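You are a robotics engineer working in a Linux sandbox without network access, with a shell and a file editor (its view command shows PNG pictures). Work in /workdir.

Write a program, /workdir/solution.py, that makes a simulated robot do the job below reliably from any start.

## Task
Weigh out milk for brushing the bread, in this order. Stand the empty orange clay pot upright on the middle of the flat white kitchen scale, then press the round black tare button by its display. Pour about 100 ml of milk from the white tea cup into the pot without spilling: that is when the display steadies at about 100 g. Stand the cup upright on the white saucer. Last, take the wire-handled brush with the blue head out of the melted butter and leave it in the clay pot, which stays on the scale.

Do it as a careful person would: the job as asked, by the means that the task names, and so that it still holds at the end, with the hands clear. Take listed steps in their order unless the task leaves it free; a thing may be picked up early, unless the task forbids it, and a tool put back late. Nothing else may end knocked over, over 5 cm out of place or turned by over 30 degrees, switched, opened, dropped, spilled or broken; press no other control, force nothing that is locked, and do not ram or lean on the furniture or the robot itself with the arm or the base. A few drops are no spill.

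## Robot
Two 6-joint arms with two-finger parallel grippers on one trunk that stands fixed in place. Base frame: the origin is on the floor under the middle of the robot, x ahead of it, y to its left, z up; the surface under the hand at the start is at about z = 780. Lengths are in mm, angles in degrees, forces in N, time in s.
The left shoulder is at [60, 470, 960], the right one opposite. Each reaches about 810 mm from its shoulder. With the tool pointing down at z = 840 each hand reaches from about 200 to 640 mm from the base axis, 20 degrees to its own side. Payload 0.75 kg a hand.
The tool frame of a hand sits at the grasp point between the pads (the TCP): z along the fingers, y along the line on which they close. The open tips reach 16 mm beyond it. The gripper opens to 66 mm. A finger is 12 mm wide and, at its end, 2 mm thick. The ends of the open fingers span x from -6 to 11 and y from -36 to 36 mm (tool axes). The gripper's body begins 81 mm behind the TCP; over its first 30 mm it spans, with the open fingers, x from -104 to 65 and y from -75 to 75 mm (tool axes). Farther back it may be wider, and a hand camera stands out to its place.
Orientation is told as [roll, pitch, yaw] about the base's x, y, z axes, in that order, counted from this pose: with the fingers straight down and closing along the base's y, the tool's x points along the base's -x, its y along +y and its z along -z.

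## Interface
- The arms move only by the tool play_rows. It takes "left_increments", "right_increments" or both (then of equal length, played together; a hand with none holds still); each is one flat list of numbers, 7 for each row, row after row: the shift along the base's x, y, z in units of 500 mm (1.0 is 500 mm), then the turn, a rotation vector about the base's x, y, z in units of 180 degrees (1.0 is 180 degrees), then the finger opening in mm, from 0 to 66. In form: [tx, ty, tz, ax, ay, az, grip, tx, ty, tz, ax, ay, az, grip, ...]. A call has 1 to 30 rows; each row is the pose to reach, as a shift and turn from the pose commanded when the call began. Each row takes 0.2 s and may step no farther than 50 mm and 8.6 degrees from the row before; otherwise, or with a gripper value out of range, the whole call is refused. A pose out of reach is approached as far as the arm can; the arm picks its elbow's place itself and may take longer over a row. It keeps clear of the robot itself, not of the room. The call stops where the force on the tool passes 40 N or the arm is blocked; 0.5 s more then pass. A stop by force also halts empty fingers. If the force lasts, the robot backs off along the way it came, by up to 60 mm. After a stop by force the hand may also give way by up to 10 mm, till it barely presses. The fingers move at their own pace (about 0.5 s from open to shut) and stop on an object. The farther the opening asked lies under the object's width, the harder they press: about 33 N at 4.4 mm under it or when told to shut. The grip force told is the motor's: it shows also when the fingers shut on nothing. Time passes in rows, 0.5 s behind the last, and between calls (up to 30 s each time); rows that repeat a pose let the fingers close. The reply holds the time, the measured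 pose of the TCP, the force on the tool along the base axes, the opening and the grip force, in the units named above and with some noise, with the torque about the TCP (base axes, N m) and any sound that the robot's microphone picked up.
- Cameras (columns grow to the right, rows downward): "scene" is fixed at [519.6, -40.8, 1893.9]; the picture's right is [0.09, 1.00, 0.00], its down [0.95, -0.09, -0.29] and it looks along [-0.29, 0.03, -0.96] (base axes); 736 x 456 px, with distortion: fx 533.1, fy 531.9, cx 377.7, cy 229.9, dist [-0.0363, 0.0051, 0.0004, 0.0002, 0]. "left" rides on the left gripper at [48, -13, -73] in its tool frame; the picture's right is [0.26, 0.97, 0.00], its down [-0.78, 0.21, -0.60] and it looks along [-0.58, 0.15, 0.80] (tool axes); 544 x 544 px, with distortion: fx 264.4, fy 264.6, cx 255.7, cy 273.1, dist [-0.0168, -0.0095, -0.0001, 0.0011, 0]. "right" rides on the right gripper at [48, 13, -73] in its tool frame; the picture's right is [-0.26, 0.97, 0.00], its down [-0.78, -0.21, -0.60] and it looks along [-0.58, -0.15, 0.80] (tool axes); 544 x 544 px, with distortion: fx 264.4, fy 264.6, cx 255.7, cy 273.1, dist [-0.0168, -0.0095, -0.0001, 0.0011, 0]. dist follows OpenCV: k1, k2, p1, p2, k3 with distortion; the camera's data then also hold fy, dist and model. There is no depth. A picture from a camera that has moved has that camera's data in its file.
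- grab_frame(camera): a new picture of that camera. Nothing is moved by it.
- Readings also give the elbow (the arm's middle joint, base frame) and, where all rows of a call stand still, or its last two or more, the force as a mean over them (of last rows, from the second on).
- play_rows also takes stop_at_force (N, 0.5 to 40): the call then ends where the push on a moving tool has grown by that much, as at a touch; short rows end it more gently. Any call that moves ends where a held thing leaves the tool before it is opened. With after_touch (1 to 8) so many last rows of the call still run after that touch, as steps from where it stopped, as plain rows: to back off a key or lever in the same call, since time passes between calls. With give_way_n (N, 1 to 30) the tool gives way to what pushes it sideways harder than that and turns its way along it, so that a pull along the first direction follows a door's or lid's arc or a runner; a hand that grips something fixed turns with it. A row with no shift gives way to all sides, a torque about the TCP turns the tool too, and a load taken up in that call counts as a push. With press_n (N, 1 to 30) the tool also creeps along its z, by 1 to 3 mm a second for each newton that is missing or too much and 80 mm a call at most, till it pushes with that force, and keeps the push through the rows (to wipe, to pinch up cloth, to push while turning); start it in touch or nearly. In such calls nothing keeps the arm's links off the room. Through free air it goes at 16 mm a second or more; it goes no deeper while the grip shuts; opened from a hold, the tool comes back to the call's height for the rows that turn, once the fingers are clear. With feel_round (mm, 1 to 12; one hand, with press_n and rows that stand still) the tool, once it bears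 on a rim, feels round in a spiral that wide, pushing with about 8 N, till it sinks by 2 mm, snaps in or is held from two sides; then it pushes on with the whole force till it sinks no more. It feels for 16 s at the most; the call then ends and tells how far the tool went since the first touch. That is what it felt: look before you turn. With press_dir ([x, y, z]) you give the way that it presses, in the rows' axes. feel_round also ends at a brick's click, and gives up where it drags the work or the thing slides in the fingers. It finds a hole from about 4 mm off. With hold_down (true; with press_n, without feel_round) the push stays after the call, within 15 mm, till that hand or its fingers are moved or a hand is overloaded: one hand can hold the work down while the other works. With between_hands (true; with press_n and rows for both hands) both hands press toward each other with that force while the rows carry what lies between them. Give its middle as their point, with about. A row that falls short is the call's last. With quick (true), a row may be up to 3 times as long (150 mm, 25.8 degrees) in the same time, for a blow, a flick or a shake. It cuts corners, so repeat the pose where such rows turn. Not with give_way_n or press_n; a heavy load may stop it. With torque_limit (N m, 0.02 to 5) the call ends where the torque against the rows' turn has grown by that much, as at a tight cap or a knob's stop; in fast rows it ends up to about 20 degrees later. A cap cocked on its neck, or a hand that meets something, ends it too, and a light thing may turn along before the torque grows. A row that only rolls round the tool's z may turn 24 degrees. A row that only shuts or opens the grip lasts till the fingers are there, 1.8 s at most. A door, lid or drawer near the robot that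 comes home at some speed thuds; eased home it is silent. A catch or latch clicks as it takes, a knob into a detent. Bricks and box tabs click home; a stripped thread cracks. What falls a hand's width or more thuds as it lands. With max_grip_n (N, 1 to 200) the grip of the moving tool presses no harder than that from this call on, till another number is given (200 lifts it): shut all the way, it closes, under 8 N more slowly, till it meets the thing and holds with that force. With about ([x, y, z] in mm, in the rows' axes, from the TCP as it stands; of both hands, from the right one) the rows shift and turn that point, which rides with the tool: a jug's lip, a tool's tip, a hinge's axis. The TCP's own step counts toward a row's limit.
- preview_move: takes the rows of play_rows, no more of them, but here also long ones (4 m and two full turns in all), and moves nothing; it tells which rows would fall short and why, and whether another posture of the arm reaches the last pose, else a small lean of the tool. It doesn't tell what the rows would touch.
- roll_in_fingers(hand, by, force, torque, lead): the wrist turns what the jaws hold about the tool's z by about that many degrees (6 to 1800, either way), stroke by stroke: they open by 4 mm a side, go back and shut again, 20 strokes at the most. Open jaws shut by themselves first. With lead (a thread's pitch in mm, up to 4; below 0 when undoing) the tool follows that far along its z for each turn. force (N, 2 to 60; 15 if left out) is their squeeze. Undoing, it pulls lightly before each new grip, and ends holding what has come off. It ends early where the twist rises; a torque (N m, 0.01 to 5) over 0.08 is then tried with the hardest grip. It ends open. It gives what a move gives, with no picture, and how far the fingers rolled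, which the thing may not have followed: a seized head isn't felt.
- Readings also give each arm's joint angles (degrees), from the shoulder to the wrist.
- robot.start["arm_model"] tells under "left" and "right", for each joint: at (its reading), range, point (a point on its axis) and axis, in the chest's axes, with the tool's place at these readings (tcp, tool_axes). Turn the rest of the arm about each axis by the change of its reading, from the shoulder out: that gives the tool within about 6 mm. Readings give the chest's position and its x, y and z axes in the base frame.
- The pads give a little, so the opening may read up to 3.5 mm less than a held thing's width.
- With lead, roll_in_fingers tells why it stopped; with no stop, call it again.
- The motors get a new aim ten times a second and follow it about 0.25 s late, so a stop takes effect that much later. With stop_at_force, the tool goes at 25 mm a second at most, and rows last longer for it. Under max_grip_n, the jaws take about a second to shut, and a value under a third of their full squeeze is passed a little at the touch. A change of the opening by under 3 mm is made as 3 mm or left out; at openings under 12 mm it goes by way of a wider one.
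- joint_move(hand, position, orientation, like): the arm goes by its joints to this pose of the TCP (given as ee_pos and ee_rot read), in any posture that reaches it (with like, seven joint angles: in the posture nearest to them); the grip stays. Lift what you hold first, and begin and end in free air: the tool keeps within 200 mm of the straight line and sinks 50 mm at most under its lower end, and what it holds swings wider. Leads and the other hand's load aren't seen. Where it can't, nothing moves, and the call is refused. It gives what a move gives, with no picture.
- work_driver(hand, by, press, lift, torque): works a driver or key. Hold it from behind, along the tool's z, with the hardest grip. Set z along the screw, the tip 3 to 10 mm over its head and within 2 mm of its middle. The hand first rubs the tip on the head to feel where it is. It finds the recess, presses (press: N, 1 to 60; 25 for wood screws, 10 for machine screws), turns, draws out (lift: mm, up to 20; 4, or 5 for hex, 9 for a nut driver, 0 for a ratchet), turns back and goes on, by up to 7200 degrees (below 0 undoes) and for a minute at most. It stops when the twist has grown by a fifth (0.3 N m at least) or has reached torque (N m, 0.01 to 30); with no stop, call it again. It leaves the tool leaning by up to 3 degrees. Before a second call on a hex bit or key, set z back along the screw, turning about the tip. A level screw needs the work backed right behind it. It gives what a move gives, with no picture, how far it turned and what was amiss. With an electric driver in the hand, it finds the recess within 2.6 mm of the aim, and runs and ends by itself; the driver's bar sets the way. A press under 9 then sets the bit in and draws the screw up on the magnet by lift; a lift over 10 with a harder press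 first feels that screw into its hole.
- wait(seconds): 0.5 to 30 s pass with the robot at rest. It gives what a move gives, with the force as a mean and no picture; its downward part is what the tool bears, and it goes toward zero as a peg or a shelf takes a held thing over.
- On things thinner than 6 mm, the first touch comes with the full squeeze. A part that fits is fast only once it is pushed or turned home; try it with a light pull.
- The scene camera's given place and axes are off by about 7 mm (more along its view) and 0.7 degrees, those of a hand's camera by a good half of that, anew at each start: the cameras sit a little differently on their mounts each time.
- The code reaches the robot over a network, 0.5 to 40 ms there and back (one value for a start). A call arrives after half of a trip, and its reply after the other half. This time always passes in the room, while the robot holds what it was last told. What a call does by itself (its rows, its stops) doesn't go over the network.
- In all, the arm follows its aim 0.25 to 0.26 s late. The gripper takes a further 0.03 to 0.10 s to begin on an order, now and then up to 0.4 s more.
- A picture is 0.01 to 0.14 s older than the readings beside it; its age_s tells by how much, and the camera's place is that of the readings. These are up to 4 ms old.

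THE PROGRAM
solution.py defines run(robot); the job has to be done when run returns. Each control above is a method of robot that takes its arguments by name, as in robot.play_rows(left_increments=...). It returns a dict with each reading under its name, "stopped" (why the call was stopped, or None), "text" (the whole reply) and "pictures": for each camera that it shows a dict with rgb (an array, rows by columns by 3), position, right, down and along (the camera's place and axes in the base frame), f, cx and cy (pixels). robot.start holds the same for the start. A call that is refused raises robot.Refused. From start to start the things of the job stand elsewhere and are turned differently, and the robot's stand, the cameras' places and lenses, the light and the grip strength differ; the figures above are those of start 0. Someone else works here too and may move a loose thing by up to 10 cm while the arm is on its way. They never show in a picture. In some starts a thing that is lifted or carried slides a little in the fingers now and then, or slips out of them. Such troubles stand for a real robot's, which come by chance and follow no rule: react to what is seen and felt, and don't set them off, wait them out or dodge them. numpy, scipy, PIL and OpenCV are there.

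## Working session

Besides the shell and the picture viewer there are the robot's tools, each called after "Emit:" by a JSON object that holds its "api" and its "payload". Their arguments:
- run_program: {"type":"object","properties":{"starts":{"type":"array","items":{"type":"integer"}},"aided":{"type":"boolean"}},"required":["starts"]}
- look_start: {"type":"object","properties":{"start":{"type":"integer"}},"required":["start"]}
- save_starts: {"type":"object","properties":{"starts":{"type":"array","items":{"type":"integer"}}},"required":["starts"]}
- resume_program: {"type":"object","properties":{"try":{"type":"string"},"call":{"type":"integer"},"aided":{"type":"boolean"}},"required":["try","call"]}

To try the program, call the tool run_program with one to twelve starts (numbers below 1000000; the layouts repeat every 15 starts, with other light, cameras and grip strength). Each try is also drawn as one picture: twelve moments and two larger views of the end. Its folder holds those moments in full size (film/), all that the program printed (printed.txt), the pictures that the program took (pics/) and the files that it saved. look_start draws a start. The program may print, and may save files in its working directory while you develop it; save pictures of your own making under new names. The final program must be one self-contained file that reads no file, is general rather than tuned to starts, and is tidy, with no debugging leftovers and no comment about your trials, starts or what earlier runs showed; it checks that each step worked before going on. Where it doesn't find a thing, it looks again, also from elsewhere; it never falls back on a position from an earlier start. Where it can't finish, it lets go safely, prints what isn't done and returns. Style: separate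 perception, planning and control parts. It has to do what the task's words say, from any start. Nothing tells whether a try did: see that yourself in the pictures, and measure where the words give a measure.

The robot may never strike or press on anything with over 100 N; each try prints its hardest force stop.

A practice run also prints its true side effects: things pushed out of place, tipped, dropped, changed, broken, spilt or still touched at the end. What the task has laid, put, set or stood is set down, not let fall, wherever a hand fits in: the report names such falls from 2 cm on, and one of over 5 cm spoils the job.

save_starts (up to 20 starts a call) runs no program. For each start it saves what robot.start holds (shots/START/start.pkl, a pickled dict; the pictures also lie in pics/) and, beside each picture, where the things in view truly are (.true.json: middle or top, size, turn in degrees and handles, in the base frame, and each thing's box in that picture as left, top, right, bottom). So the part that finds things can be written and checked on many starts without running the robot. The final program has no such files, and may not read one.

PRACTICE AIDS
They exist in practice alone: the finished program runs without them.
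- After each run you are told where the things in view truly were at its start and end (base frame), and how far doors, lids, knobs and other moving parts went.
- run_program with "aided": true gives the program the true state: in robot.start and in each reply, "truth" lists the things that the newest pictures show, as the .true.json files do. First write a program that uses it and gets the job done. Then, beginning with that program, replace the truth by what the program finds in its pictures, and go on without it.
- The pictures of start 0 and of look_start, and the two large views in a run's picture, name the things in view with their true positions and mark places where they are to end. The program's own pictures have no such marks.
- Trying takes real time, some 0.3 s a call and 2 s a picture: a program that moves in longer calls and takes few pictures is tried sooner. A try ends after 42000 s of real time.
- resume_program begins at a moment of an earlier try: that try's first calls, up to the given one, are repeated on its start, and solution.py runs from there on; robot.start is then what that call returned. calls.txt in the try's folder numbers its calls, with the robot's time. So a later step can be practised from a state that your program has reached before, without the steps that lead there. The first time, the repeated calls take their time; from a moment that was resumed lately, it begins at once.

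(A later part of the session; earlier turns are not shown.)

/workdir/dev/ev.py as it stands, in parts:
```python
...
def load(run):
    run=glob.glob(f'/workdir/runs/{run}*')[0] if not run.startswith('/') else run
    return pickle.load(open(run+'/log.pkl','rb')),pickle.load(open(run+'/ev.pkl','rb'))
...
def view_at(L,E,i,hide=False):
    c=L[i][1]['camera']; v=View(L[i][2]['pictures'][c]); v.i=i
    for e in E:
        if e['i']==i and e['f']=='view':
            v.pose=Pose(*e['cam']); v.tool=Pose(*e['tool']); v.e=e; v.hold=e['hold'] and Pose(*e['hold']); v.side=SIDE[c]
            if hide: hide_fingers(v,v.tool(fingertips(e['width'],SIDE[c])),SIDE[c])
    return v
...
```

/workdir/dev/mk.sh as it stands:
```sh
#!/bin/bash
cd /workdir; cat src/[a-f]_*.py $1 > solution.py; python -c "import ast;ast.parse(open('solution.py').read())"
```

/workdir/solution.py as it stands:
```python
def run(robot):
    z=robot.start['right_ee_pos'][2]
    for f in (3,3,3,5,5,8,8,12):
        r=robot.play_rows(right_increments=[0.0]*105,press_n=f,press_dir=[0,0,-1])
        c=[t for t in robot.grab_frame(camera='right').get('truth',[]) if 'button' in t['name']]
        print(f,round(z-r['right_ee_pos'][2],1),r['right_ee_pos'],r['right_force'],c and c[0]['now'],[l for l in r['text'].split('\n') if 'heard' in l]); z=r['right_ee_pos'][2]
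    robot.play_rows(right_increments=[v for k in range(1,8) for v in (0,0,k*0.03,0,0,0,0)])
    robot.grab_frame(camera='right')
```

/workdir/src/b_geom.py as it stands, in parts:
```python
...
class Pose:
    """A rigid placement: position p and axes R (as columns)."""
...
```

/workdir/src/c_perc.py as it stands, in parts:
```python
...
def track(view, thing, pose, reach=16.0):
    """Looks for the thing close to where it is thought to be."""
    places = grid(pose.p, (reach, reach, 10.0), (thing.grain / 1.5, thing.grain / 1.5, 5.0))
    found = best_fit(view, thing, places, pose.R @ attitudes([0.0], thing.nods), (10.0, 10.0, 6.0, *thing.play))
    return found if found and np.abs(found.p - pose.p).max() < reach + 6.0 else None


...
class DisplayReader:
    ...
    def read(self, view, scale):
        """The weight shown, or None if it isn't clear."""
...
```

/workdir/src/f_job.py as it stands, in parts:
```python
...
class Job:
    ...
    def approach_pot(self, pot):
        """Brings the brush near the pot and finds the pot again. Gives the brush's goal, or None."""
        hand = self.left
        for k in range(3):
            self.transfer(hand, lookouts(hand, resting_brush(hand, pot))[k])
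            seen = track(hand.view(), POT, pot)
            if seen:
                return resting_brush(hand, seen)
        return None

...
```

```bash
cd /workdir && cat src/d_plan.py src/e_ctrl.py
```

```text
# =============================================================================
# Planning
# =============================================================================

TARGET = 100.0
STAND_EDGE = 185.0          # the robot's own stand reaches this far ahead
GAPE, BRUSH_GAPE = 44.0, 28.0
LIP = np.array([43.0, 0.0, 0.0])
POT_DEPTH, BRUSH_TIP = 53.0, np.array([-33.5, 0.0, 0.0])
WAITING_TILT, FLOWING_TILT, FULL_TILT = 24.0, 60.0, 88.0
GRAMS_PER_DEGREE = 4.8

# The tool's pose in the frame of the thing that it holds. The cup's x points to where it pours.
POT_HOLD = fingers_down([0.0, 56.0, -15.0])
CUP_HOLD = Pose([0.0, 41.0, -16.0], turn(10.0 * Y) @ np.diag([1.0, -1.0, -1.0]))
BRUSH_HOLDS = (80.0, 90.0, 62.0, 45.0, 30.0)        # how far from its head the brush is held, the best first


class Unable(Exception):
    """The job can't go on."""


def choose(hand, options, poses_of, what):
    """Of the (cost, option) pairs, the cheapest option whose tool poses are well within reach."""
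    def merit(cost, option):
        poses = poses_of(option)
        off_stand = min(pose([0.0, s * GAPE / 2, 0.0])[0] - STAND_EDGE - 15.0 + 2 * max(pose.p[2] - 870.0, 0.0)
                        for pose in poses for s in (-1, 1))
        margin = min(off_stand, *map(hand.margin, poses))
        return min(margin, 12.0) - cost - 100.0 * (margin < -6.0)

    score, option = max(((merit(*pair), pair[1]) for pair in options), key=lambda item: item[0])
    if score < -100.0:
        raise Unable(f"{what} is out of reach")
    return option


def park_pose(side):
    """Out of the way, and out of the scene camera's view of the work."""
    return fingers_down([250.0, side * 560.0, 1020.0], side * 10.0)


def work_area(side):
    """The middle and the half size of the part of the table that an arm serves."""
    return np.array([390.0, side * 270.0, TABLE]), np.array([190.0, 370.0, 0.0])


def aim_pose(hand, target, ray, distance, swing=0.0, slant=0.0):
    """The camera sees the target along the ray (tool axes); the tool leans out as far as reach needs."""
    azimuth = azimuth_of(target - hand.shoulder)
    turns = [turn(azimuth * Z) @ turn(-lean * Y) @ turn(hand.side * (15.0 + swing) * Z) @ FINGERS_DOWN
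             for lean in np.arange(slant, 41.0, 5.0)]
    poses = [Pose(target - R @ (distance * unit(ray) + hand.camera.p), R) for R in turns]
    return max(poses, key=lambda pose: min(hand.margin(pose), 10.0))


def look_poses(hand, target, distance):
    """Poses from which the camera sees the target clear of the fingers, from different sides."""
    ray = np.array([-0.15, 0.04 * hand.side, 1.0])
    return [aim_pose(hand, target, ray, distance + more, swing, slant)
            for more, swing, slant in ((0.0, 0.0, 0.0), (20.0, -30.0, 20.0), (50.0, 30.0, 10.0))]


def fingertip_poses(hand, scale):
    """Poses from which the camera sees the fingertips against the white scale."""
    ray = fingertips(0.0, hand.side)[0] - hand.camera.p
    return [aim_pose(hand, scale(PAN / 2), ray, 175.0, swing) for swing in (0.0, -30.0, 30.0)]


def watch_way(scale):
    """The left hand's way to where it sees the display from under the pouring arm."""
    watch = Pose(scale(DISPLAY) + (-117.0, 46.0, 88.0), turn([-17.8, -31.8, 46.7]) @ FINGERS_DOWN)
    return [fingers_down(scale.p + (-100.0, 300.0, 200.0), 10.0), watch.shifted([-20.0, 120.0, 50.0]), watch]


def pot_place(scale):
    """The pot's pose on the middle of the scale."""
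    return upright(scale(PAN) + POT.height * Z)


def cup_place(saucer):
    """Where the cup's origin is when it stands on a saucer at this place."""
    return np.r_[saucer[:2], TABLE + 4.0 + CUP.height]


def ground(scale, point):
    """The height of what lies under the point, the scale or the table."""
    return TABLE + SCALE.height * np.all(np.abs(scale.inverse()(point)[:2]) < (95.0, 120.0))


def with_hover(tool):
    return [tool, tool.shifted(70.0 * Z)]


def pot_grasp(hand, pot):
    """The pot's pose and the hold on it: a pinch of its wall, from a side that brings the scale in reach."""
    def tool_poses(option):
        pose, hold = option
        return with_hover(pose @ hold) + with_hover(upright(pot_place(hand.scale).p, pose.yaw) @ hold)

    best = azimuth_of(hand.shoulder - hand.scale.p) - 90.0
    options = [(0.05 * abs(off) + 0.25 * abs(lean), (upright(pot.p, best + off), POT_HOLD @ Pose(R=turn(lean * Y))))
               for off, lean in product(range(-120, 121, 5), (0, -10, 10, -20, 20))]
    return choose(hand, options, tool_poses, "the pot")


def cup_grasp(hand, cup):
    """A pinch of the cup's wall that keeps the handle away from the fingers and from the lip."""
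    options = [(0.05 * abs(off - 200), upright(cup.p, cup.yaw - off)) for off in range(150, 301, 5)]
    return choose(hand, options, lambda pose: with_hover(pose @ CUP_HOLD), "the cup"), CUP_HOLD


def brush_grasp(hand, brush, view):
    """A pinch across the wires from above, with the fingers clear of the table and of the bowls on it."""
    def option(along, lean):
        tool = fingers_down(brush(along * X), brush.yaw)
        tool.p[2] = max(tool.p[2], ground(hand.scale, tool.p) + 25.0)
        crowding = clutter(view, tool) if tool.p[2] < ground(hand.scale, tool.p) + 60.0 else 0.0
        return 0.4 * lean + 0.1 * abs(along - BRUSH_HOLDS[0]) + 80.0 * crowding, tool @ Pose(R=turn(-lean * Y))

    options = [option(along, lean) for along, lean in product(BRUSH_HOLDS, range(0, 26, 5))]
    return brush, brush.inverse() @ choose(hand, options, with_hover, "the brush")


def button_press(hand, button):
    """The pose in which the shut fingertips touch the button."""
    options = [(0.05 * abs(yaw - 30), fingers_down(button + 16.0 * Z, yaw)) for yaw in range(-30, 61, 10)]
    return choose(hand, options, with_hover, "the tare button")


def standing_pose(hand, point, yaw):
    """The pose in which the held thing stands upright with its origin at the point, at about this yaw."""
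    options = [(0.04 * abs(off), upright(point, yaw + off)) for off in range(-180, 180, 5)]
    return choose(hand, options, lambda pose: with_hover(pose @ hand.hold), f"the {hand.load.name}'s place")


def resting_brush(hand, pot):
    """The pose in which the held brush has its tip just over the pot's floor and its handle over the rim."""
    def resting(yaw, slope, roll):
        tip = pot.p - (POT_DEPTH - 9.0) * Z - 20.0 * heading(yaw)
        return upright(tip, yaw) @ Pose(R=turn(roll * X) @ turn(-slope * Y)) @ Pose(-BRUSH_TIP)

    def option(yaw, slope, roll):
        pose = resting(yaw, slope, roll)
        wrist_turn = abs(hand.roll(pose @ hand.hold) - hand.roll(hand.pose))
        tips = (pose @ hand.hold)(fingertips(BRUSH_GAPE, hand.side)) - pot.p
        off_wall = np.hypot(np.hypot(tips[:, 0], tips[:, 1]) - POT_RADIUS + 3.0, np.maximum(tips[:, 2], 0.0)).min()
        return 0.05 * wrist_turn + 0.5 * (slope - 36) + 0.4 * abs(roll) + 3.0 * max(11.0 - off_wall, 0.0), pose

    options = [option(*angles) for angles in product(range(0, 360, 10), (36, 44, 52), (-20, -10, 0, 10, 20))]
    return choose(hand, options, lambda pose: with_hover(pose @ hand.hold), "the pot")


def lookouts(hand, goal):
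    """The held thing's poses from which the camera sees its goal: from behind it, then from either side."""
    tool = goal @ hand.hold
    return [goal.shifted(tool.R @ (0.0, aside, -120.0) * (1, 1, 0) + 75.0 * Z) for aside in (0.0, 110.0, -110.0)]


def way_back(hand):
    """Where the held thing goes back to. A brush that has swung goes tip first, so that the tool stays upright."""
    if hand.load is not BRUSH:
        return hand.source
    return Pose(hand.source(BRUSH_TIP), (hand.source @ hand.first_hold @ hand.hold.inverse()).R) @ Pose(-BRUSH_TIP)


def carrying_way(hand, start, end):
    """The held thing's poses from start to end. It turns the way round that the wrist allows,
    and bends toward the shoulder where the arm would have to stretch."""
    def way(swing):
        level = Pose(end.p, turn(-swing * Z) @ end.R)
        count = 2 + int(max(abs(swing) / 12.0, level_distance(start.p, end.p) / 30.0))
        return [start.toward(level, share).nudged(np.r_[0, 0, 0, 0, 0, share * swing])
                for share in np.linspace(0.0, 1.0, count)[1:]]

    def strain(poses):
        return max(hand.roll_limit - 7.0, *(abs(hand.roll(pose @ hand.hold)) for pose in poses))

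    def drawn_in(pose):
        return pose.shifted(max(45.0 - hand.spare(pose @ hand.hold), 0.0) * heading(azimuth_of(hand.shoulder - pose.p)))

    swing = wrap(end.yaw - start.yaw)
    poses = min(way(swing), way(swing - np.copysign(360.0, swing)), key=strain)
    return [*map(drawn_in, poses[:-1]), end]


class PourPath:
    """The cup's poses for a pour: its lip stays over the pot, and its body and the hand clear the rim."""

    def __init__(self, pot, azimuth):
        self.pot, self.azimuth, self.ahead = pot, azimuth, heading(azimuth)
        self.beside = upright(pot.p + 108.0 * Z + 112.0 * self.ahead, azimuth)
        self.waiting = self.tilted(WAITING_TILT)

    def tilted(self, tilt):
        angle = np.radians(tilt)
        height = 17.0 + min(85.0 * np.cos(angle), 65.0 / np.tan(angle)) + 1.5 * max(tilt - 58.0, 0.0)
        lip = self.pot.p + height * Z + (10.0 + 2.2 * max(38.0 - tilt, 0.0)) * self.ahead
        return upright(lip, self.azimuth) @ Pose(R=turn(tilt * Y)) @ Pose(-LIP)


def plan_pour(hand, pot):
    """Pours toward the shoulder, so that the tilt brings the wrist nearer."""
    def tool_poses(path):
        return [pose @ hand.hold for pose in (path.beside, *map(path.tilted, np.arange(WAITING_TILT, 76.0, 7.0)))]

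    best = azimuth_of(hand.shoulder - pot.p) + 18.0
    return choose(hand, [(0.5 * abs(off), PourPath(pot, best + off)) for off in range(-15, 16, 3)],
                  tool_poses, "the pot")


def ramp(start, end, pace):
    """The tilts of the rows that lead from start to end."""
    return np.linspace(start, end, int(np.ceil(abs(end - start) / pace)) + 1)[1:]


def next_tilt(tilt, weight):
    """How far to tilt next when the display shows this weight, and whether that ends the pour."""
    rest = np.clip((TARGET - weight) / GRAMS_PER_DEGREE, 0.0, FULL_TILT - tilt)
    return (tilt + rest, True) if rest < 7.5 else (tilt + min(rest - 4.0, 10.0), False)

# =============================================================================
# Control
# =============================================================================

ROW_TIME = 0.2
OPEN, SHUT = 66.0, 0.0
SLIDE_LIMIT = 11.0
# How far each joint's command runs ahead before friction lets the joint follow.
JOINT_SLACK = np.array([0.07, 0.55, 0.2, 0.1, 0.12, 0.1])


class Mishap(Exception):
    """Something went wrong that a new attempt may put right."""


class Halted(Mishap):
    """A move ended early: by force, by a block, or because the load left the fingers."""


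class Body:
    """The robot, with its newest readings."""

    def __init__(self, robot):
        self.robot, self.reading = robot, robot.start

    def call(self, name, **arguments):
        self.reading = getattr(self.robot, name)(**arguments)

    def picture(self, camera):
        return self.robot.grab_frame(camera=camera)["pictures"][camera]


class Arm:
    """Moves one arm to poses as its motors read them."""

    def __init__(self, body, name):
        self.body, self.name = body, name
        self.linkage = Linkage(body.robot.start["arm_model"][name], np.array(body.reading["chest position"]))
        self.grip = float(np.clip(self.width, SHUT, OPEN))
        self.slack = np.zeros(6)

    @property
    def pose(self):
        angles = self.body.reading[self.name + "_ee_rot"]
        R = Rotation.from_euler("xyz", angles, degrees=True).as_matrix() @ FINGERS_DOWN
        return Pose(self.body.reading[self.name + "_ee_pos"], R)

    @property
    def width(self):
        return self.body.reading[self.name + "_grip_width"]

    def play(self, steps, **options):
        """Plays rows given as shifts and turns from the present command."""
        rows = np.c_[np.array(steps) / [500, 500, 500, 180, 180, 180], np.full(len(steps), self.grip)]
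        self.body.call("play_rows", **{self.name + "_increments": rows.ravel().tolist()}, **options)
        if self.body.reading["stopped"]:
            self.slack = np.zeros(6)
            raise Halted(self.body.reading["stopped"])

    def follow(self, poses):
        """Goes through the poses, one a row, taking up the joints' slack on the way."""
        link = self.linkage
        anchor = link.joints(self.pose)
        command = link.pose(anchor + self.slack)
        aim, steps = self.slack.copy(), []
        for pose in poses:
            q = link.joints(pose)
            moved = np.abs(q - anchor) > 0.08
            aim[moved] = (JOINT_SLACK * np.sign(q - anchor))[moved]
            anchor[moved] = q[moved]
            self.slack = self.slack + np.clip(aim - self.slack, -JOINT_SLACK * 0.7, JOINT_SLACK * 0.7)
            offset = link.pose(q).gap_to(link.pose(q + self.slack))
            steps.append(command.gap_to(pose.nudged(offset)))
        self.play(steps)

    def between(self, start, end, share):
        """A pose on the straight way; a wide turn goes the way round that the wrist allows."""
        pose = start.toward(end, share)
        a, b = self.linkage.joints(start), self.linkage.joints(end)
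        if np.abs(a - b).max() > 90.0:
            pose.R = self.linkage.pose(a + share * (b - a)).R
        return pose

    def move(self, *goals, speed=140.0, turn_speed=28.0):
        """Goes through the goals, starting and ending softly."""
        poses = [self.pose, *goals]
        times = [0.0]
        for a, b in zip(poses, poses[1:]):
            angle = 2 * np.linalg.norm(a.gap_to(self.between(a, b, 0.5))[3:])
            times.append(times[-1] + max(np.linalg.norm(b.p - a.p) / speed, angle / turn_speed, 0.01))

        def at(time):
            k = min(np.searchsorted(times, time, side="right"), len(goals))
            return self.between(poses[k - 1], poses[k], (time - times[k - 1]) / (times[k] - times[k - 1]))

        legs = int(np.ceil(times[-1] / (25 * ROW_TIME)))
        rows = int(np.ceil(times[-1] / legs / ROW_TIME)) + 3
        pace = np.minimum(np.minimum(np.arange(1, rows + 1), np.arange(rows, 0, -1)), 4)
        shares = np.r_[np.cumsum(pace) / pace.sum(), 1.0]
        for leg in range(legs):
            self.follow([at((leg + s) / legs * times[-1]) for s in shares])

        self.grip = float(opening)
        self.play(np.zeros((4, 6)))


class Hand:
    """An arm with its camera and its load, corrected by what it has measured of itself."""

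    def __init__(self, body, name):
        self.body, self.name, self.side = body, name, 1 if name == "left" else -1
        self.arm = Arm(body, name)
        self.shoulder, self.roll_limit = self.arm.linkage.shoulder, self.arm.linkage.limits[5, 1]
        self.camera = self.arm.pose.inverse() @ View(body.robot.start["pictures"][name]).pose
        self.bias, self.level = np.eye(3), 0.0      # how the tool is turned and raised against its reading
        self.scale = None                           # the scale's pose as this hand finds it
        self.load = self.hold = None                # the held thing, and the tool's pose in its frame
        self.source = self.first_hold = None        # where that thing stood, and the hold when it was taken

    @property
    def pose(self):
        return Pose(self.arm.pose.p + self.level * Z, self.bias @ self.arm.pose.R)

    @property
    def load_pose(self):
        return self.pose @ self.hold.inverse()

    @property
    def tips(self):
        return self.pose(fingertips(self.arm.width, self.side))

    def as_read(self, pose):
        return Pose(pose.p - self.level * Z, self.bias.T @ pose.R)

    def distance_to(self, pose):
        """Counts a degree like a millimetre."""
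        return np.linalg.norm(self.pose.gap_to(pose))

    def margin(self, pose):
        return self.arm.linkage.margin(self.as_read(pose))

    def spare(self, pose):
        return self.arm.linkage.spare(self.as_read(pose))

    def roll(self, pose):
        return self.arm.linkage.joints(self.as_read(pose))[5]

    def view(self, whole=False):
        """A new picture; the fingers are masked unless the whole of it is asked for."""
        view = View(self.body.picture(self.name))
        view.pose = self.pose @ self.camera
        if not whole:
            hide_fingers(view, self.tips, self.side)
        return view

    def feel_load(self):
        if self.load and self.arm.width < 1.0:
            name, self.load = self.load.name, None
            raise Mishap(f"the {name} slipped out of the fingers")

    def go(self, *goals, speed=170.0, turn_speed=32.0):
        """Moves through free air. The joints' friction can pass for a push, so a stop is tried again."""
        stops = []
        while len(stops) < 7 and sum(self.distance_to(stop) < 6.0 for stop in stops) < 3:
            try:
                self.arm.move(*map(self.as_read, goals), speed=speed / (2 if stops else 1), turn_speed=turn_speed)
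                return self.feel_load()
            except Halted:
                self.feel_load()
                stops.append(self.pose)
                goals = goals[np.argmin([self.distance_to(goal) for goal in goals]):]
        raise Mishap(f"the {self.name} arm is blocked")

    def settle(self, goal, speed=170.0):
        """Goes to the goal and corrects what the soft joints left short."""
        self.go(goal, speed=speed)
        for _ in range(3):
            gap = self.pose.gap_to(goal)
            if np.linalg.norm(gap[:3]) > 1.5 or np.linalg.norm(gap[3:]) > 1.0:
                self.go(goal, speed=60.0)

    def land(self, force=3.0):
        """Sinks till the fingers or their load bear on something with this force."""
        height = np.inf
        while height - self.pose.p[2] > 3.0:
            height = self.pose.p[2]
            with suppress(Halted):
                self.arm.play(np.zeros((15, 6)), press_n=force, press_dir=[0.0, 0.0, -1.0])

    def rise(self, height):
        """Goes straight up to this height, unless it is higher."""
        if self.pose.p[2] < height - 5.0:
            self.go(self.pose.shifted((height - self.pose.p[2]) * Z), speed=110.0)

    def take(self, thing, pose):
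        """Shuts the fingers on the thing and tells whether they hold it."""
        self.arm.set_grip(SHUT)
        if 1.5 < self.arm.width < 12.5:
            self.load, self.source, self.hold = thing, pose, pose.inverse() @ self.pose
            self.check_load(seatings(), 0.0)
            self.first_hold = self.hold
        return self.load is not None

    def check_load(self, moves=None, least=4.0):
        """Measures how the thing now sits between the fingers; a change under `least` is taken for noise."""
        pose = track_held(self.view(whole=True), self.load, self.pose, self.load_pose, moves or slides(self.load))
        if pose and np.linalg.norm(self.load_pose.gap_to(pose)) > least:
            self.hold = pose.inverse() @ self.pose

    def insist_on_hold(self):
        if np.linalg.norm(self.hold.p - self.first_hold.p) > SLIDE_LIMIT:
            raise Mishap(f"the {self.load.name} slid far in the fingers")

    def carry(self, *poses, speed=80.0, turn_speed=22.0):
        """Takes the held thing through these poses, and checks how it sits afterward."""
        self.go(*(pose @ self.hold for pose in poses), speed=speed, turn_speed=turn_speed)
        self.check_load()

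    def release(self):
        opening, self.load = BRUSH_GAPE if self.load is BRUSH else GAPE, None
        self.arm.set_grip(opening)
        self.rise(self.pose.p[2] + 75.0)
```

```bash
cd /workdir && cat dev/tail.py; cat dev/sm.py; cat dev/ev.py; ls runs | tail -30
```

```text
# ---- development wrapper ----
import pickle, traceback, time as _time
np.set_printoptions(suppress=True,linewidth=200,formatter={'float':lambda v:'%.1f'%v})
_OUT=[]; _EV=[]; _G={}
def note(*a): _OUT.append('#%d t%.0f '%(len(_G['r'].log)-1,_G['r'].t)+' '.join(str(x) for x in a))
class Rec:
    def __init__(s,r):
        s.r=r; s.start=dict(r.start); s.Refused=r.Refused; s.log=[('start',{},r.start)]; s.truth={}; s.t=0; s.upd(r.start); _G['r']=s
    def upd(s,d):
        s.t=d.get('time_s',s.t)
        for t in d.get('truth',[]) or []:
            if t['name']=='saucer' and 'top' not in t: continue
            s.truth[t['name']]=t
    def __getattr__(s,n):
        def f(**k):
            d=getattr(s.r,n)(**k); s.log.append((n,k,d)); s.upd(d)
            for l in d['text'].split('\n'):
                if not l.startswith(('left_','right_','time_s','chest','taken','left joints','right joints','stops so far')): note('TEXT',l[:150])
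            return {a:b for a,b in d.items() if a!='truth'}
        return f
def _true(name):
    T=_G['r'].truth
    try:
        if name=='pot': c=T['clay pot']; return np.r_[c['centre'][:2],c['centre'][2]+30],c.get('tilt')
        if name=='cup':
            c=T['tea cup']; return np.r_[c['centre'][:2],c['centre'][2]+41.5]-17.7*heading(c['yaw']),c.get('tilt')
        if name=='saucer': return np.r_[T['saucer']['top'][:2],792],0
        if name.startswith('scale'): return np.r_[T['kitchen scale']['centre'][:2],797.5],0
        if name=='brush':
            b=T['basting brush']; return (upright(b['centre'],b['yaw'])@Pose(R=turn(-b.get('tilt',0)*Y))@Pose([-40.5,0,0])).p,b.get('tilt')
    except KeyError: pass
    return np.zeros(3),None
def _spy(name):
    f=globals()[name]
    def g(view,thing,*a,**k):
        t=_time.process_time(); r=f(view,thing,*a,**k); tp,tilt=_true(thing.name); extra=''
        if name=='track_held' and r: d=a[0].inverse(); extra='in hand %s'%((d@a[1]).gap_to(d@r))
        name=='track_held' or note(name,thing.name,'None' if r is None else 'err %s lean %.1f/%s'%(r.p-tp,r.lean,tilt),extra,'%.1fs'%(_time.process_time()-t))
        _EV.append(dict(i=len(_G['r'].log)-1,f=name,thing=thing.name,cam=(view.pose.p,view.pose.R),res=r and (r.p,r.R),args=[(x.p,x.R) if isinstance(x,Pose) else x for x in a if not isinstance(x,list)]))
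        return r
    globals()[name]=g
for _n in('search','track','track_held'): _spy(_n)
def _after(cls,name,say):
    f=getattr(cls,name)
    def g(self,*a,**k):
        r=f(self,*a,**k); note(name,say(self,r,*a)); return r
    setattr(cls,name,g)
_after(DisplayReader,'read',lambda s,r,*a:'%s  cup tilt %s read tilt %s'%(r,_true('cup')[1],_G['job'].right.load and '%.1f'%_G['job'].right.load_pose.lean))
_init=Job.__init__
def _i(self,r): _G['job']=self; _init(self,r)
Job.__init__=_i
_after(Job,'calibrate',lambda s,r,h,*a:r and '%s bias %s level %.1f cam %s scale err %s'%(h.name,turn_of(h.bias),h.level,h.camera.p,h.scale.p-_true('scale')[0]))
_after(Hand,'land',lambda s,r,*a:'z %.1f F %s true %s'%((s.load_pose if s.load else s.pose).p[2],s.body.reading[s.name+'_force'],s.load and _true(s.load.name)))
_after(Arm,'set_grip',lambda s,r,o:'%s %s -> %s'%(s.name,o,s.width))
_view=Hand.view
def _v(self,*a,**k):
    v=_view(self,*a,**k); P=lambda x:x and (x.p,x.R)
    _EV.append(dict(i=len(_G['r'].log)-1,f='view',hand=self.name,cam=P(v.pose),tool=P(self.pose),width=self.arm.width,load=self.load and self.load.name,hold=P(self.hold),scale=P(self.scale)))
    if self.load: tp,tilt=_true(self.load.name); _G['h']='w %s err %s lean %.1f/%s z %.0f'%(self.arm.width,self.load_pose.p-tp,self.load_pose.lean,tilt,tp[2])
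    return v
Hand.view=_v
_choose=choose
def choose(hand,options,poses_of,what):
    o=_choose(hand,options,poses_of,what); note('choose',what,'margin %.0f'%min(map(hand.margin,poses_of(o))),'cost %.1f'%[c for c,x in options if x is o][0]); return o
_NAME={'pot':'clay pot','cup':'tea cup','brush':'basting brush'}
def _in_tool(h): return h.pose.inverse()(_G['r'].truth[_NAME[h.load.name]]['centre'])
_check=Hand.check_load
def _c(self,*a):
    aided=bool(_G['r'].truth)
    if aided and getattr(self,'_src',None) is not self.source: self._src,self._h0,self._t0=self.source,self.hold,_in_tool(self)
    _check(self,*a)
    if aided:
        d=_in_tool(self)-self._t0; _EV.append(dict(i=len(_G['r'].log)-1,f='slide',d=d,h0=(self._h0.p,self._h0.R)))
        note('slide',self.load.name,'true',d,'seen',self._h0.inverse().gap_to(self.hold.inverse()),_G['h'])
    else: note('hold',self.load.name,self.first_hold and self.first_hold.inverse().gap_to(self.hold.inverse()),'w',self.arm.width)
Hand.check_load=_c
_run=run
def run(robot):
    r=Rec(robot)
    try: _run(r)
    except BaseException: _OUT.append(traceback.format_exc()); print(traceback.format_exc()[-700:])
    finally:
        pickle.dump(r.log,open('log.pkl','wb')); pickle.dump(_EV,open('ev.pkl','wb')); open('dev.txt','w').write('\n'.join(_OUT)+'\n')
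# one-line summaries of runs
from ev import *
import re
def cupaxis(T): c=T['tea cup']; return np.r_[c['centre'][:2],c['centre'][2]+41.5]-17.7*heading(c['yaw'])
for pat in sys.argv[1:]:
  for run in sorted(glob.glob('/workdir/runs/'+pat),key=lambda r:(r.split('/')[-1][:3],int(r.split('start')[-1].split('_')[0]))):
    d=open(run+'/dev.txt').read().split('\n')
    reads=[(m.group(1),m.group(2)) for l in d if (m:=re.search(r'read (\S+)  cup tilt \S+ read tilt (\S+)',l))]
    nones=[l.split()[0]+l.split()[2][:1]+':'+l.split()[3] for l in d if ' None ' in l and (' search ' in l or ' track ' in l)]
    sl=[(l.split()[3],np.array(re.search(r'true \[(.*?)\]',l).group(1).split(),float)) for l in d if ' slide ' in l]
    big={n:round(max(np.hypot(v[0],v[2]) for m,v in sl if m==n)) for n in dict(sl)}
    ho=[(l.split()[3],np.array(re.search(r'\[(.*?)\]',l).group(1).split(),float)) for l in d if ' hold ' in l and '[' in l]
    big=big or {n:round(max(np.hypot(v[0],v[2]) for m,v in ho if m==n)) for n in dict(ho)}
    tch=[re.sub(r".* land ","",l)[:75].replace("array","") for l in d if " land " in l]
    odd=[l[:90] for l in d if 'TEXT' in l and 'as much as was asked' not in l and 'click' not in l]
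    print(run.split('/')[-1],'reads',' '.join(w+('@'+t.split('.')[0] if t!='None' else '') for w,t in reads),'| None',nones,'| slide',big,'| touch',*tch,*odd)
from lib import *
def load(run):
    run=glob.glob(f'/workdir/runs/{run}*')[0] if not run.startswith('/') else run
    return pickle.load(open(run+'/log.pkl','rb')),pickle.load(open(run+'/ev.pkl','rb'))
THINGS={t.name:t for t in(POT,CUP,SAUCER,SCALE,PANEL,BRUSH)}
def view_at(L,E,i,hide=False):
    c=L[i][1]['camera']; v=View(L[i][2]['pictures'][c]); v.i=i
    for e in E:
        if e['i']==i and e['f']=='view':
            v.pose=Pose(*e['cam']); v.tool=Pose(*e['tool']); v.e=e; v.hold=e['hold'] and Pose(*e['hold']); v.side=SIDE[c]
            if hide: hide_fingers(v,v.tool(fingertips(e['width'],SIDE[c])),SIDE[c])
    return v
def truth_at(L,i):
    T={}
    for n,a,d in L[:i+1]:
        for t in d.get('truth',[]) or []:
            if not(t['name']=='saucer' and 'top' not in t): T[t['name']]=t
    return T
def show(run,idx,**k):
    L,E=load(run); ims=[]
    for i in idx:
        v=view_at(L,E,i); it=[((CLOSE_UPS if e['f']=='track_held' else THINGS)[e['thing']],Pose(*e['res'])) for e in E if e['i']==i and e.get('res')]
        ims.append(draw(v,it,str(i)))
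    mont(ims,**k)
if __name__=='__main__':
    show(sys.argv[1],[int(x) for x in sys.argv[2].split(',')],cols=int(sys.argv[3]) if len(sys.argv)>3 else 4,scale=float(sys.argv[4]) if len(sys.argv)>4 else .7)
038_start103
039_start103
040_start103
041_start112
041_start113
041_start114
041_start115
041_start116
041_start117
041_start118
041_start119
041_start120
041_start121
041_start122
041_start123
042_start114
043_start114
043_start116
043_start124
043_start125
043_start126
043_start127
043_start128
043_start129
043_start130
043_start131
043_start132
043_start133
044_start128
045_start133
```

```bash
cd /workdir && sed -i 's/seen = track(hand.view(), POT, pot)$/seen = track(hand.view(), POT, pot, 30.0)/' src/f_job.py && grep -n "POT, pot, 30" src/f_job.py && head -20 dev/lib.py && dev/mk.sh && cd dev && cat > t_reach.py <<'E'
from ev import *
import time
for run in ['043_start128']:
    L,E=load(run)
    for e in E:
        if e['f']=='track' and e['thing']=='pot' and e['i']>160:
            v=view_at(L,E,e['i'],True)
            t=time.time()
            r=track(v,POT,Pose(*e['args'][0]),30.0)
            print(e['i'],e['res'] and e['res'][0],r and r.p, e['args'][0][0],time.time()-t)
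E
python t_reach.py
```

```text
231:            seen = track(hand.view(), POT, pot, 30.0)
import pickle,glob,time,sys,os
for f in('a_head','b_geom','c_perc'): exec(open(f'/workdir/src/{f}.py').read())
from mont import mont
np.set_printoptions(suppress=True,precision=1,linewidth=200,formatter={'float':lambda v:'%5.1f'%v})
SIDE={'left':1,'right':-1}
def toolpose(d,h): return Pose(d[h+'_ee_pos'],Rotation.from_euler('xyz',d[h+'_ee_rot'],degrees=True).as_matrix()@FINGERS_DOWN)
def shots(run):
    L=pickle.load(open(run+'/log.pkl','rb')); T={}; out=[]
    for i,(n,a,d) in enumerate(L):
        if 'left_ee_pos' in d: last=d
        for t in d.get('truth',[]) or []:
            if not(t['name']=='saucer' and 'top' not in t): T[t['name']]=t
        if n=='grab_frame':
            c=a['camera']; out.append(dict(i=i,cam=c,tag=d.get('tag'),pic=d['pictures'][c],T=dict(T),last=last))
    return out
def SURVEY(): return sorted([r for r in glob.glob('/workdir/runs/01[01]_*') if r[-10:]!='010_start4'],key=lambda r:int(r.split('start')[-1]))
def truepos(T,n):
    if n=='pot': c=T['clay pot']['centre']; return np.r_[c[:2],c[2]+30]
    if n=='cup': return np.r_[T['tea cup']['centre'][:2],864.5]-17.7*heading(T['tea cup']['yaw'])
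    if n=='saucer': return np.r_[T['saucer']['top'][:2],792]
168 None [418.3  38.9 853.8] [417.1  16.7 861.2] 0.06607747077941895
171 None [426.4  40.0 846.6] [417.1  16.7 861.2] 0.06031513214111328
176 [419.9  29.5 860.6] [419.9  29.5 860.6] [417.1  16.7 861.2] 0.0643007755279541
```

```bash
cd /workdir && dev/mk.sh dev/tail.py && awk 'length>120' src/*.py | wc -l
```

```text
0
```

Emit:
{"api": "run_program", "payload": {"starts": [133,128,134,135], "aided": true}}

```text
start 133: the program ran to its end; ended at 292 s after 180 calls; force stops 0; side effects: none; picture: runs/046_start133/film.png
truly, at the start (base frame, mm): clay pot middle [302.0, 316.0, 812.0], turned -29.0 degrees; kitchen scale pan top [360.0, 68.0, 798.0], turned 0.0 degrees; kitchen scale tare button middle [415.0, -36.0, 799.0], slid to -0.0 (shut 0.0, open 2.0); tea cup middle [338.0, -147.0, 823.0], turned -89.0 degrees; saucer top [294.0, -381.0, 784.0], turned 44.0 degrees; basting brush middle [510.0, 300.0, 831.0], turned 44.0 degrees; kitchen scale middle [360.0, 50.0, 789.0], turned 0.0 degrees; bell pepper strip middle [504.0, 108.0, 811.0], turned 83.0 degrees; bell pepper strip middle [513.0, 86.0, 805.0], turned -47.0 degrees; bell pepper strip middle [518.0, 107.0, 805.0], turned 66.0 degrees; bell pepper strip middle [521.0, 96.0, 800.0], turned 109.0 degrees; bell pepper strip middle [512.0, 125.0, 808.0], turned 56.0 degrees; parsley sprig middle [555.0, -7.0, 796.0], turned -53.0 degrees; bell pepper strip middle [532.0, 112.0, 809.0], turned -106.0 degrees; bell pepper strip middle [536.0, 92.0, 801.0], turned 20.0 degrees; bell pepper strip middle [537.0, 101.0, 804.0], turned -173.0 degrees
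truly, at the end (base frame, mm): clay pot middle [359.0, 64.0, 830.0], turned -27.0 degrees; kitchen scale pan top [360.0, 68.0, 798.0], turned 0.0 degrees; kitchen scale tare button middle [415.0, -36.0, 799.0], slid to -0.0 (shut 0.0, open 2.0); tea cup middle [309.0, -380.0, 827.0], turned -7.0 degrees; saucer top [294.0, -381.0, 784.0], turned 44.0 degrees; basting brush middle [389.0, 90.0, 852.0], turned 39.0 degrees; saucer middle [294.0, -381.0, 788.0], turned 44.0 degrees; melted butter bowl middle [480.0, 270.0, 802.0], turned -90.0 degrees
truly, parts that move: kitchen scale tare button slides from 0 (shut) to 2 (open) mm: -0 at the start, -0 to 2 on the way, -0 at the end
The display steadied at 99 g.

start 128: the program ran to its end; ended at 295 s after 184 calls; force stops 0; side effects: none; picture: runs/046_start128/film.png
truly, at the start (base frame, mm): clay pot middle [346.0, 249.0, 812.0], turned -59.0 degrees; kitchen scale pan top [410.0, 18.0, 798.0], turned 0.0 degrees; kitchen scale tare button middle [465.0, -86.0, 799.0], slid to -0.0 (shut 0.0, open 2.0); tea cup middle [384.0, -179.0, 823.0], turned 170.0 degrees; saucer top [408.0, -448.0, 784.0], turned -58.0 degrees; basting brush middle [559.0, 250.0, 831.0], turned 44.0 degrees; kitchen scale middle [410.0, 0.0, 789.0], turned 0.0 degrees; parsley sprig middle [605.0, -57.0, 796.0], turned -53.0 degrees; bell pepper strip middle [597.0, 30.0, 802.0], turned 28.0 degrees; melted butter bowl middle [530.0, 220.0, 802.0], turned -90.0 degrees; bell pepper bowl middle [585.0, 54.0, 799.0], turned -90.0 degrees; parsley sprig middle [617.0, -49.0, 802.0], turned -27.0 degrees; parsley sprig middle [616.0, -24.0, 797.0], turned -170.0 degrees; parsley bowl middle [621.0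, -43.0, 799.0], turned -90.0 degrees; parsley sprig middle [627.0, -65.0, 798.0], turned 14.0 degrees; parsley sprig middle [628.0, -38.0, 800.0], turned 133.0 degrees
truly, at the end (base frame, mm): clay pot middle [411.0, 15.0, 830.0], turned -57.0 degrees; kitchen scale pan top [410.0, 18.0, 798.0], turned 0.0 degrees; kitchen scale tare button middle [465.0, -86.0, 799.0], slid to -0.0 (shut 0.0, open 2.0); tea cup middle [425.0, -443.0, 827.0], turned 25.0 degrees; saucer top [408.0, -448.0, 784.0], turned -58.0 degrees; basting brush middle [448.0, 17.0, 851.0], turned -6.0 degrees; saucer middle [408.0, -448.0, 788.0], turned -58.0 degrees
truly, parts that move: kitchen scale tare button slides from 0 (shut) to 2 (open) mm: -0 at the start, -0 to 2 on the way, -0 at the end
The display steadied at 107 g.

start 134: the program ran to its end; ended at 318 s after 199 calls; force stops 0; side effects: none; picture: runs/046_start134/film.png
truly, at the start (base frame, mm): clay pot middle [274.0, 259.0, 812.0], turned 119.0 degrees; kitchen scale pan top [360.0, 68.0, 798.0], turned 0.0 degrees; kitchen scale tare button middle [415.0, -36.0, 799.0], slid to -0.0 (shut 0.0, open 2.0); tea cup middle [355.0, -136.0, 823.0], turned 91.0 degrees; saucer top [341.0, -367.0, 784.0], turned 22.0 degrees; basting brush middle [510.0, 300.0, 831.0], turned 44.0 degrees; kitchen scale middle [360.0, 50.0, 789.0], turned 0.0 degrees; melted butter bowl middle [480.0, 270.0, 802.0], turned -90.0 degrees; bell pepper strip middle [504.0, 108.0, 811.0], turned 83.0 degrees; bell pepper strip middle [513.0, 86.0, 805.0], turned -47.0 degrees; bell pepper strip middle [511.0, 113.0, 803.0], turned -111.0 degrees; bell pepper strip middle [518.0, 107.0, 805.0], turned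 66.0 degrees; bell pepper strip middle [521.0, 96.0, 800.0], turned 109.0 degrees; bell pepper strip middle [512.0, 125.0, 808.0], turned 56.0 degrees; parsley sprig middle [548.0, 10.0, 794.0], turned -103.0 degrees; parsley sprig middle [555.0, -7.0, 796.0], turned -53.0 degrees
truly, at the end (base frame, mm): clay pot middle [364.0, 59.0, 830.0], turned 117.0 degrees; kitchen scale pan top [360.0, 68.0, 798.0], turned 0.0 degrees; kitchen scale tare button middle [415.0, -36.0, 799.0], slid to -0.0 (shut 0.0, open 2.0); tea cup middle [363.0, -365.0, 827.0], turned 15.0 degrees; saucer top [341.0, -367.0, 784.0], turned 22.0 degrees; basting brush middle [392.0, 84.0, 850.0], turned 41.0 degrees; saucer middle [341.0, -367.0, 788.0], turned 22.0 degrees; melted butter bowl middle [480.0, 270.0, 802.0], turned -90.0 degrees
truly, parts that move: kitchen scale tare button slides from 0 (shut) to 2 (open) mm: -0 at the start, -0 to 2 on the way, -0 at the end
Trying again: the pot slid far in the fingers.
The display steadied at 98 g.

start 135: the program ran to its end; ended at 296 s after 180 calls; force stops 0; side effects: none; picture: runs/046_start135/film.png
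truly, at the start (base frame, mm): clay pot middle [272.0, 298.0, 812.0], turned -71.0 degrees; kitchen scale pan top [360.0, 18.0, 798.0], turned 0.0 degrees; kitchen scale tare button middle [415.0, -86.0, 799.0], slid to -0.0 (shut 0.0, open 2.0); tea cup middle [322.0, -221.0, 823.0], turned -83.0 degrees; saucer top [377.0, -440.0, 784.0], turned 20.0 degrees; basting brush middle [509.0, 250.0, 831.0], turned 44.0 degrees; kitchen scale middle [360.0, 0.0, 789.0], turned 0.0 degrees; bell pepper strip middle [504.0, 58.0, 811.0], turned 83.0 degrees; bell pepper strip middle [513.0, 36.0, 805.0], turned -47.0 degrees; bell pepper strip middle [512.0, 75.0, 808.0], turned 56.0 degrees; bell pepper strip middle [518.0, 57.0, 805.0], turned 66.0 degrees; bell pepper strip middle [521.0, 46.0, 800.0], turned 109.0 degrees; melted butter bowl middle [480.0, 220.0, 802.0], turned -90.0 degrees; bell pepper strip middle [532.0, 62.0, 809.0], turned -106.0 degrees; bell pepper strip middle [536.0, 42.0, 801.0], turned 20.0 degrees; bell pepper strip middle [537.0, 51.0, 804.0], turned -173.0 degrees
truly, at the end (base frame, mm): clay pot middle [361.0, 12.0, 830.0], turned -72.0 degrees; kitchen scale pan top [360.0, 18.0, 798.0], turned 0.0 degrees; kitchen scale tare button middle [415.0, -86.0, 799.0], slid to -0.0 (shut 0.0, open 2.0); tea cup middle [395.0, -440.0, 827.0], turned 9.0 degrees; basting brush middle [368.0, 52.0, 852.0], turned 77.0 degrees; saucer middle [377.0, -440.0, 788.0], turned 20.0 degrees
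truly, parts that move: kitchen scale tare button slides from 0 (shut) to 2 (open) mm: -0 at the start, -0 to 2 on the way, -0 at the end
The display steadied at 98 g.
```

View /workdir/runs/046_start133/film.png

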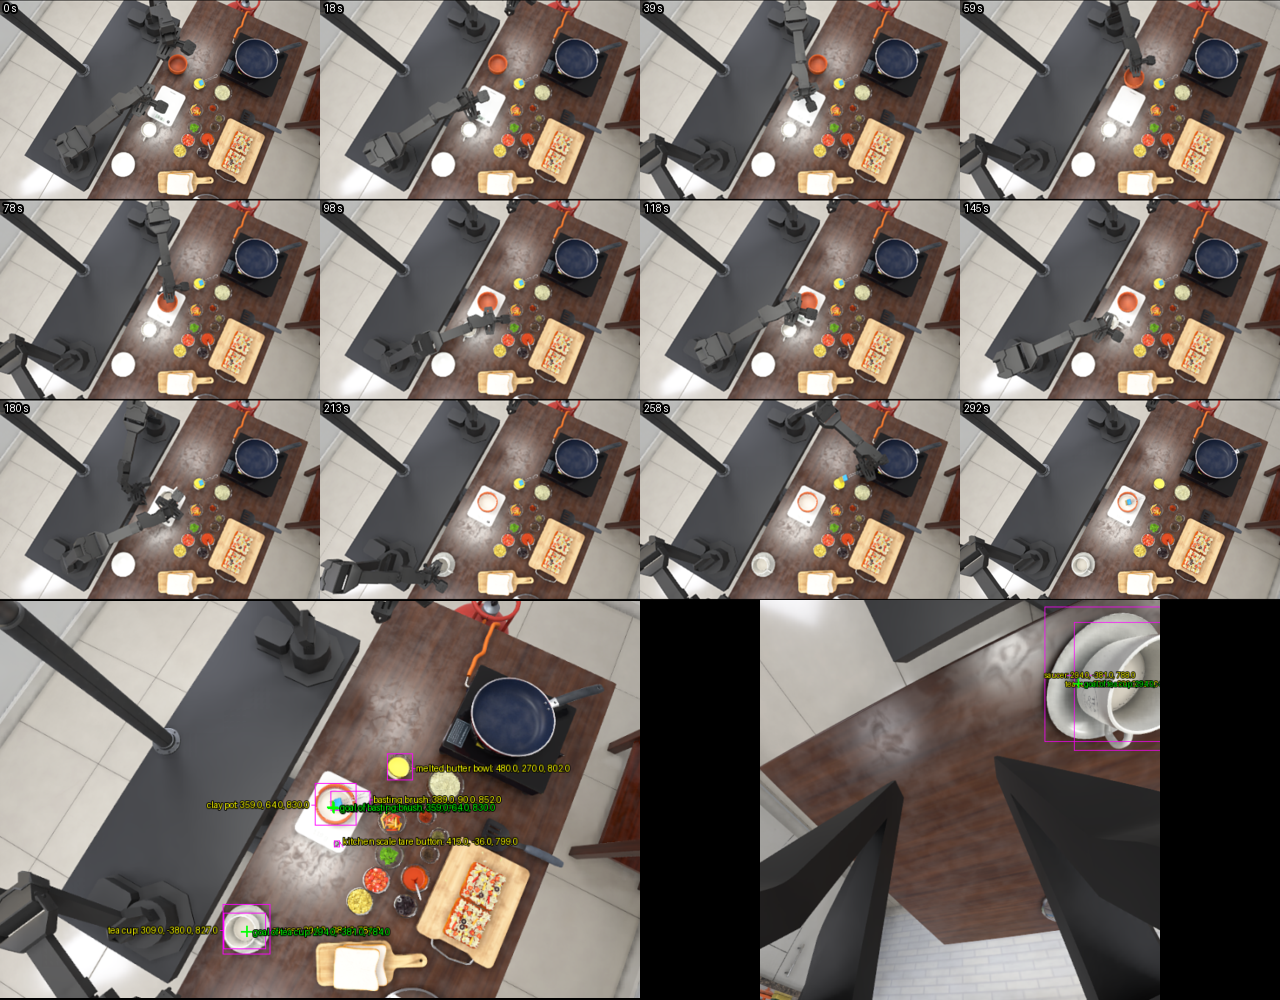

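```bash
cd /workdir/dev && python sm.py '046*' | cut -c1-700; ls ../runs/046_start133 ../runs/046_start133/film
```

```text
046_start128 reads 0 0@23 0@23 52@59 87@66 107@25 107@25 | None ['#142s:brush'] | slide {'pot': 3, 'cup': 6, 'brush': 3} | touch z 861.5 F [-2.0, 1.8, 6.4] true (([411.0, 16.0, 862.0]), 3) z 816.4 F [2.8, 3.3, 9.1] true None z 869.3 F [-2.0, -0.6, 7.7] true (([408.0, -452.5, 869.5]), 2)
046_start133 reads 0 0@24 0@24 9@59 59@70 82@75 99@24 99@24 | None ['#139s:brush'] | slide {'pot': 2, 'cup': 12, 'brush': 1} | touch z 865.4 F [-4.5, 3.8, 5.4] true (([359.0, 64.0, 865.0]), 7) z 818.1 F [-3.7, -4.0, 10.4] true None z 869.7 F [-0.6, -1.2, 9.9] true (([293.4, -376.8, 868.5]), 2)
046_start134 reads 0 0@23 0@23 43@60 81@68 98@24 98@24 | None ['#159s:brush'] | slide {'pot': 15, 'cup': 5, 'brush': 1} | touch z 837.7 F [-0.3, -0.6, 6.1] true (([274.0, 259.0, 842.0]), 0) z 860.9 F [-0.5, 0.3, 5.6] true (([364.0, 61.0, 863.0]), 4) z 818.0 F [2.1, 2.0, 10.7] true None z 875.1 F [-0.3, -2.7, 5.1] true (([343.9, -369.6, 869.5]), 2)
046_start135 reads 0 0@23 0@24 30@60 76@70 98@23 98@22 | None ['#139s:brush'] | slide {'pot': 2, 'cup': 8, 'brush': 2} | touch z 858.9 F [3.8, -3.5, 5.2] true (([361.0, 12.0, 860.0]), 1) z 817.9 F [-2.0, -2.3, 10.5] true None z 873.5 F [-0.5, -1.3, 8.1] true (([376.5, -442.8, 869.5]), 1)
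../runs/046_start133:
calls.txt
dev.txt
ev.pkl
film
film.png
log.pkl
pics
printed.txt
solution.py

../runs/046_start133/film:
00_0s.png
01_18s.png
02_39s.png
03_59s.png
04_78s.png
05_98s.png
06_118s.png
07_145s.png
08_180s.png
09_213s.png
10_258s.png
11_292s.png
```

```bash
cd /workdir && dev/mk.sh && python - <<'E'
import ast,collections,re
src=open('solution.py').read(); t=ast.parse(src)
defs=[];uses=collections.Counter()
for n in ast.walk(t):
    if isinstance(n,(ast.FunctionDef,ast.ClassDef)): defs.append(n.name)
    if isinstance(n,ast.Name):
        if isinstance(n.ctx,ast.Store): defs.append(n.id)
        else: uses[n.id]+=1
    if isinstance(n,ast.Attribute):
        if isinstance(n.ctx,ast.Store): defs.append(n.attr)
        else: uses[n.attr]+=1
    if isinstance(n,ast.alias): defs.append(n.asname or n.name)
    if isinstance(n,ast.arg): defs.append(n.arg)
print('unused',sorted({d for d in defs if not uses[d]}))
# unused parameters / locals per function
for f in ast.walk(t):
    if isinstance(f,ast.FunctionDef):
        loads={n.id for n in ast.walk(f) if isinstance(n,ast.Name) and isinstance(n.ctx,ast.Load)}
        st={n.id for n in ast.walk(f) if isinstance(n,ast.Name) and isinstance(n.ctx,ast.Store)}|{a.arg for a in f.args.args}
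        u=st-loads-{'_','self'}
        if u: print(f.name,u)
print(re.findall(r'.*(?:open\(|truth|pickle|print\().*',src))
print(len(src.split('\n')))
E
grep -n "^# ====" -B3 solution.py | grep -v "^--" | sed -n 1,60p | cut -c1-70 | head -60
```

```text
unused ['_', '__call__', '__init__', '__matmul__', 'run']
['        print(f"The display steadied at {weight} g.")', '                print(f"Trying again: {mishap}.")', '        print(f"Stopped: {trouble}. Not done: {\', \'.join(steps)}.")']
1452
12-from scipy import ndimage
13-from scipy.spatial.transform import Rotation
14-
15:# =================================================================
16-# Geometry
17:# =================================================================
160-        return float(min((self.spare(pose) - 25.0) / 2, ends - 8.0
161-
162-
163:# ================================================================
164-# Perception
165:# ================================================================
581-        return int(self.WEIGHTS[scores.argmax()]) if clear else No
582-
583-
584:# ================================================================
585-# Planning
586:# ================================================================
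802-    rest = np.clip((TARGET - weight) / GRAMS_PER_DEGREE, 0.0, FULL
803-    return (tilt + rest, True) if rest < 7.5 else (tilt + min(rest
804-
805:# ================================================================
806-# Control
807:# ================================================================
1027-        self.rise(self.pose.p[2] + 75.0)
1028-
1029-
1030:# ===============================================================
1031-# The job
1032:# ===============================================================
```

```bash
cd /workdir && sed -i '1i\\' src/e_ctrl.py && head -5 src/e_ctrl.py && dev/mk.sh && cp -r src old/src047 && md5sum solution.py && head -30 runs/046_start133/calls.txt && ls runs/046_start133/pics | head
```

```text
# =============================================================================
# Control
# =============================================================================
8596dade51a5955b5869bbf567903516  solution.py
1 4.7 s play_rows
2 8.2 s play_rows
3 8.2 s grab_frame
4 17.8 s play_rows
5 17.8 s grab_frame
6 19.5 s play_rows
7 21.7 s play_rows
8 21.7 s grab_frame
9 23.6 s play_rows
10 28.5 s play_rows
11 32.9 s play_rows
12 32.9 s grab_frame
13 34.7 s play_rows
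14 37.0 s play_rows
15 37.0 s grab_frame
16 38.9 s play_rows
17 42.0 s play_rows
18 42.1 s grab_frame
19 43.5 s play_rows
20 46.7 s play_rows
21 46.7 s grab_frame
22 48.5 s play_rows
23 48.5 s grab_frame
24 50.6 s play_rows
25 52.2 s play_rows
26 52.2 s grab_frame
27 54.2 s play_rows
28 54.2 s grab_frame
29 56.2 s play_rows
30 56.2 s grab_frame
000_left.json
000_left.png
000_right.json
000_right.png
000_scene.json
000_scene.png
004_scene.json
004_scene.png
007_right.json
007_right.png
```

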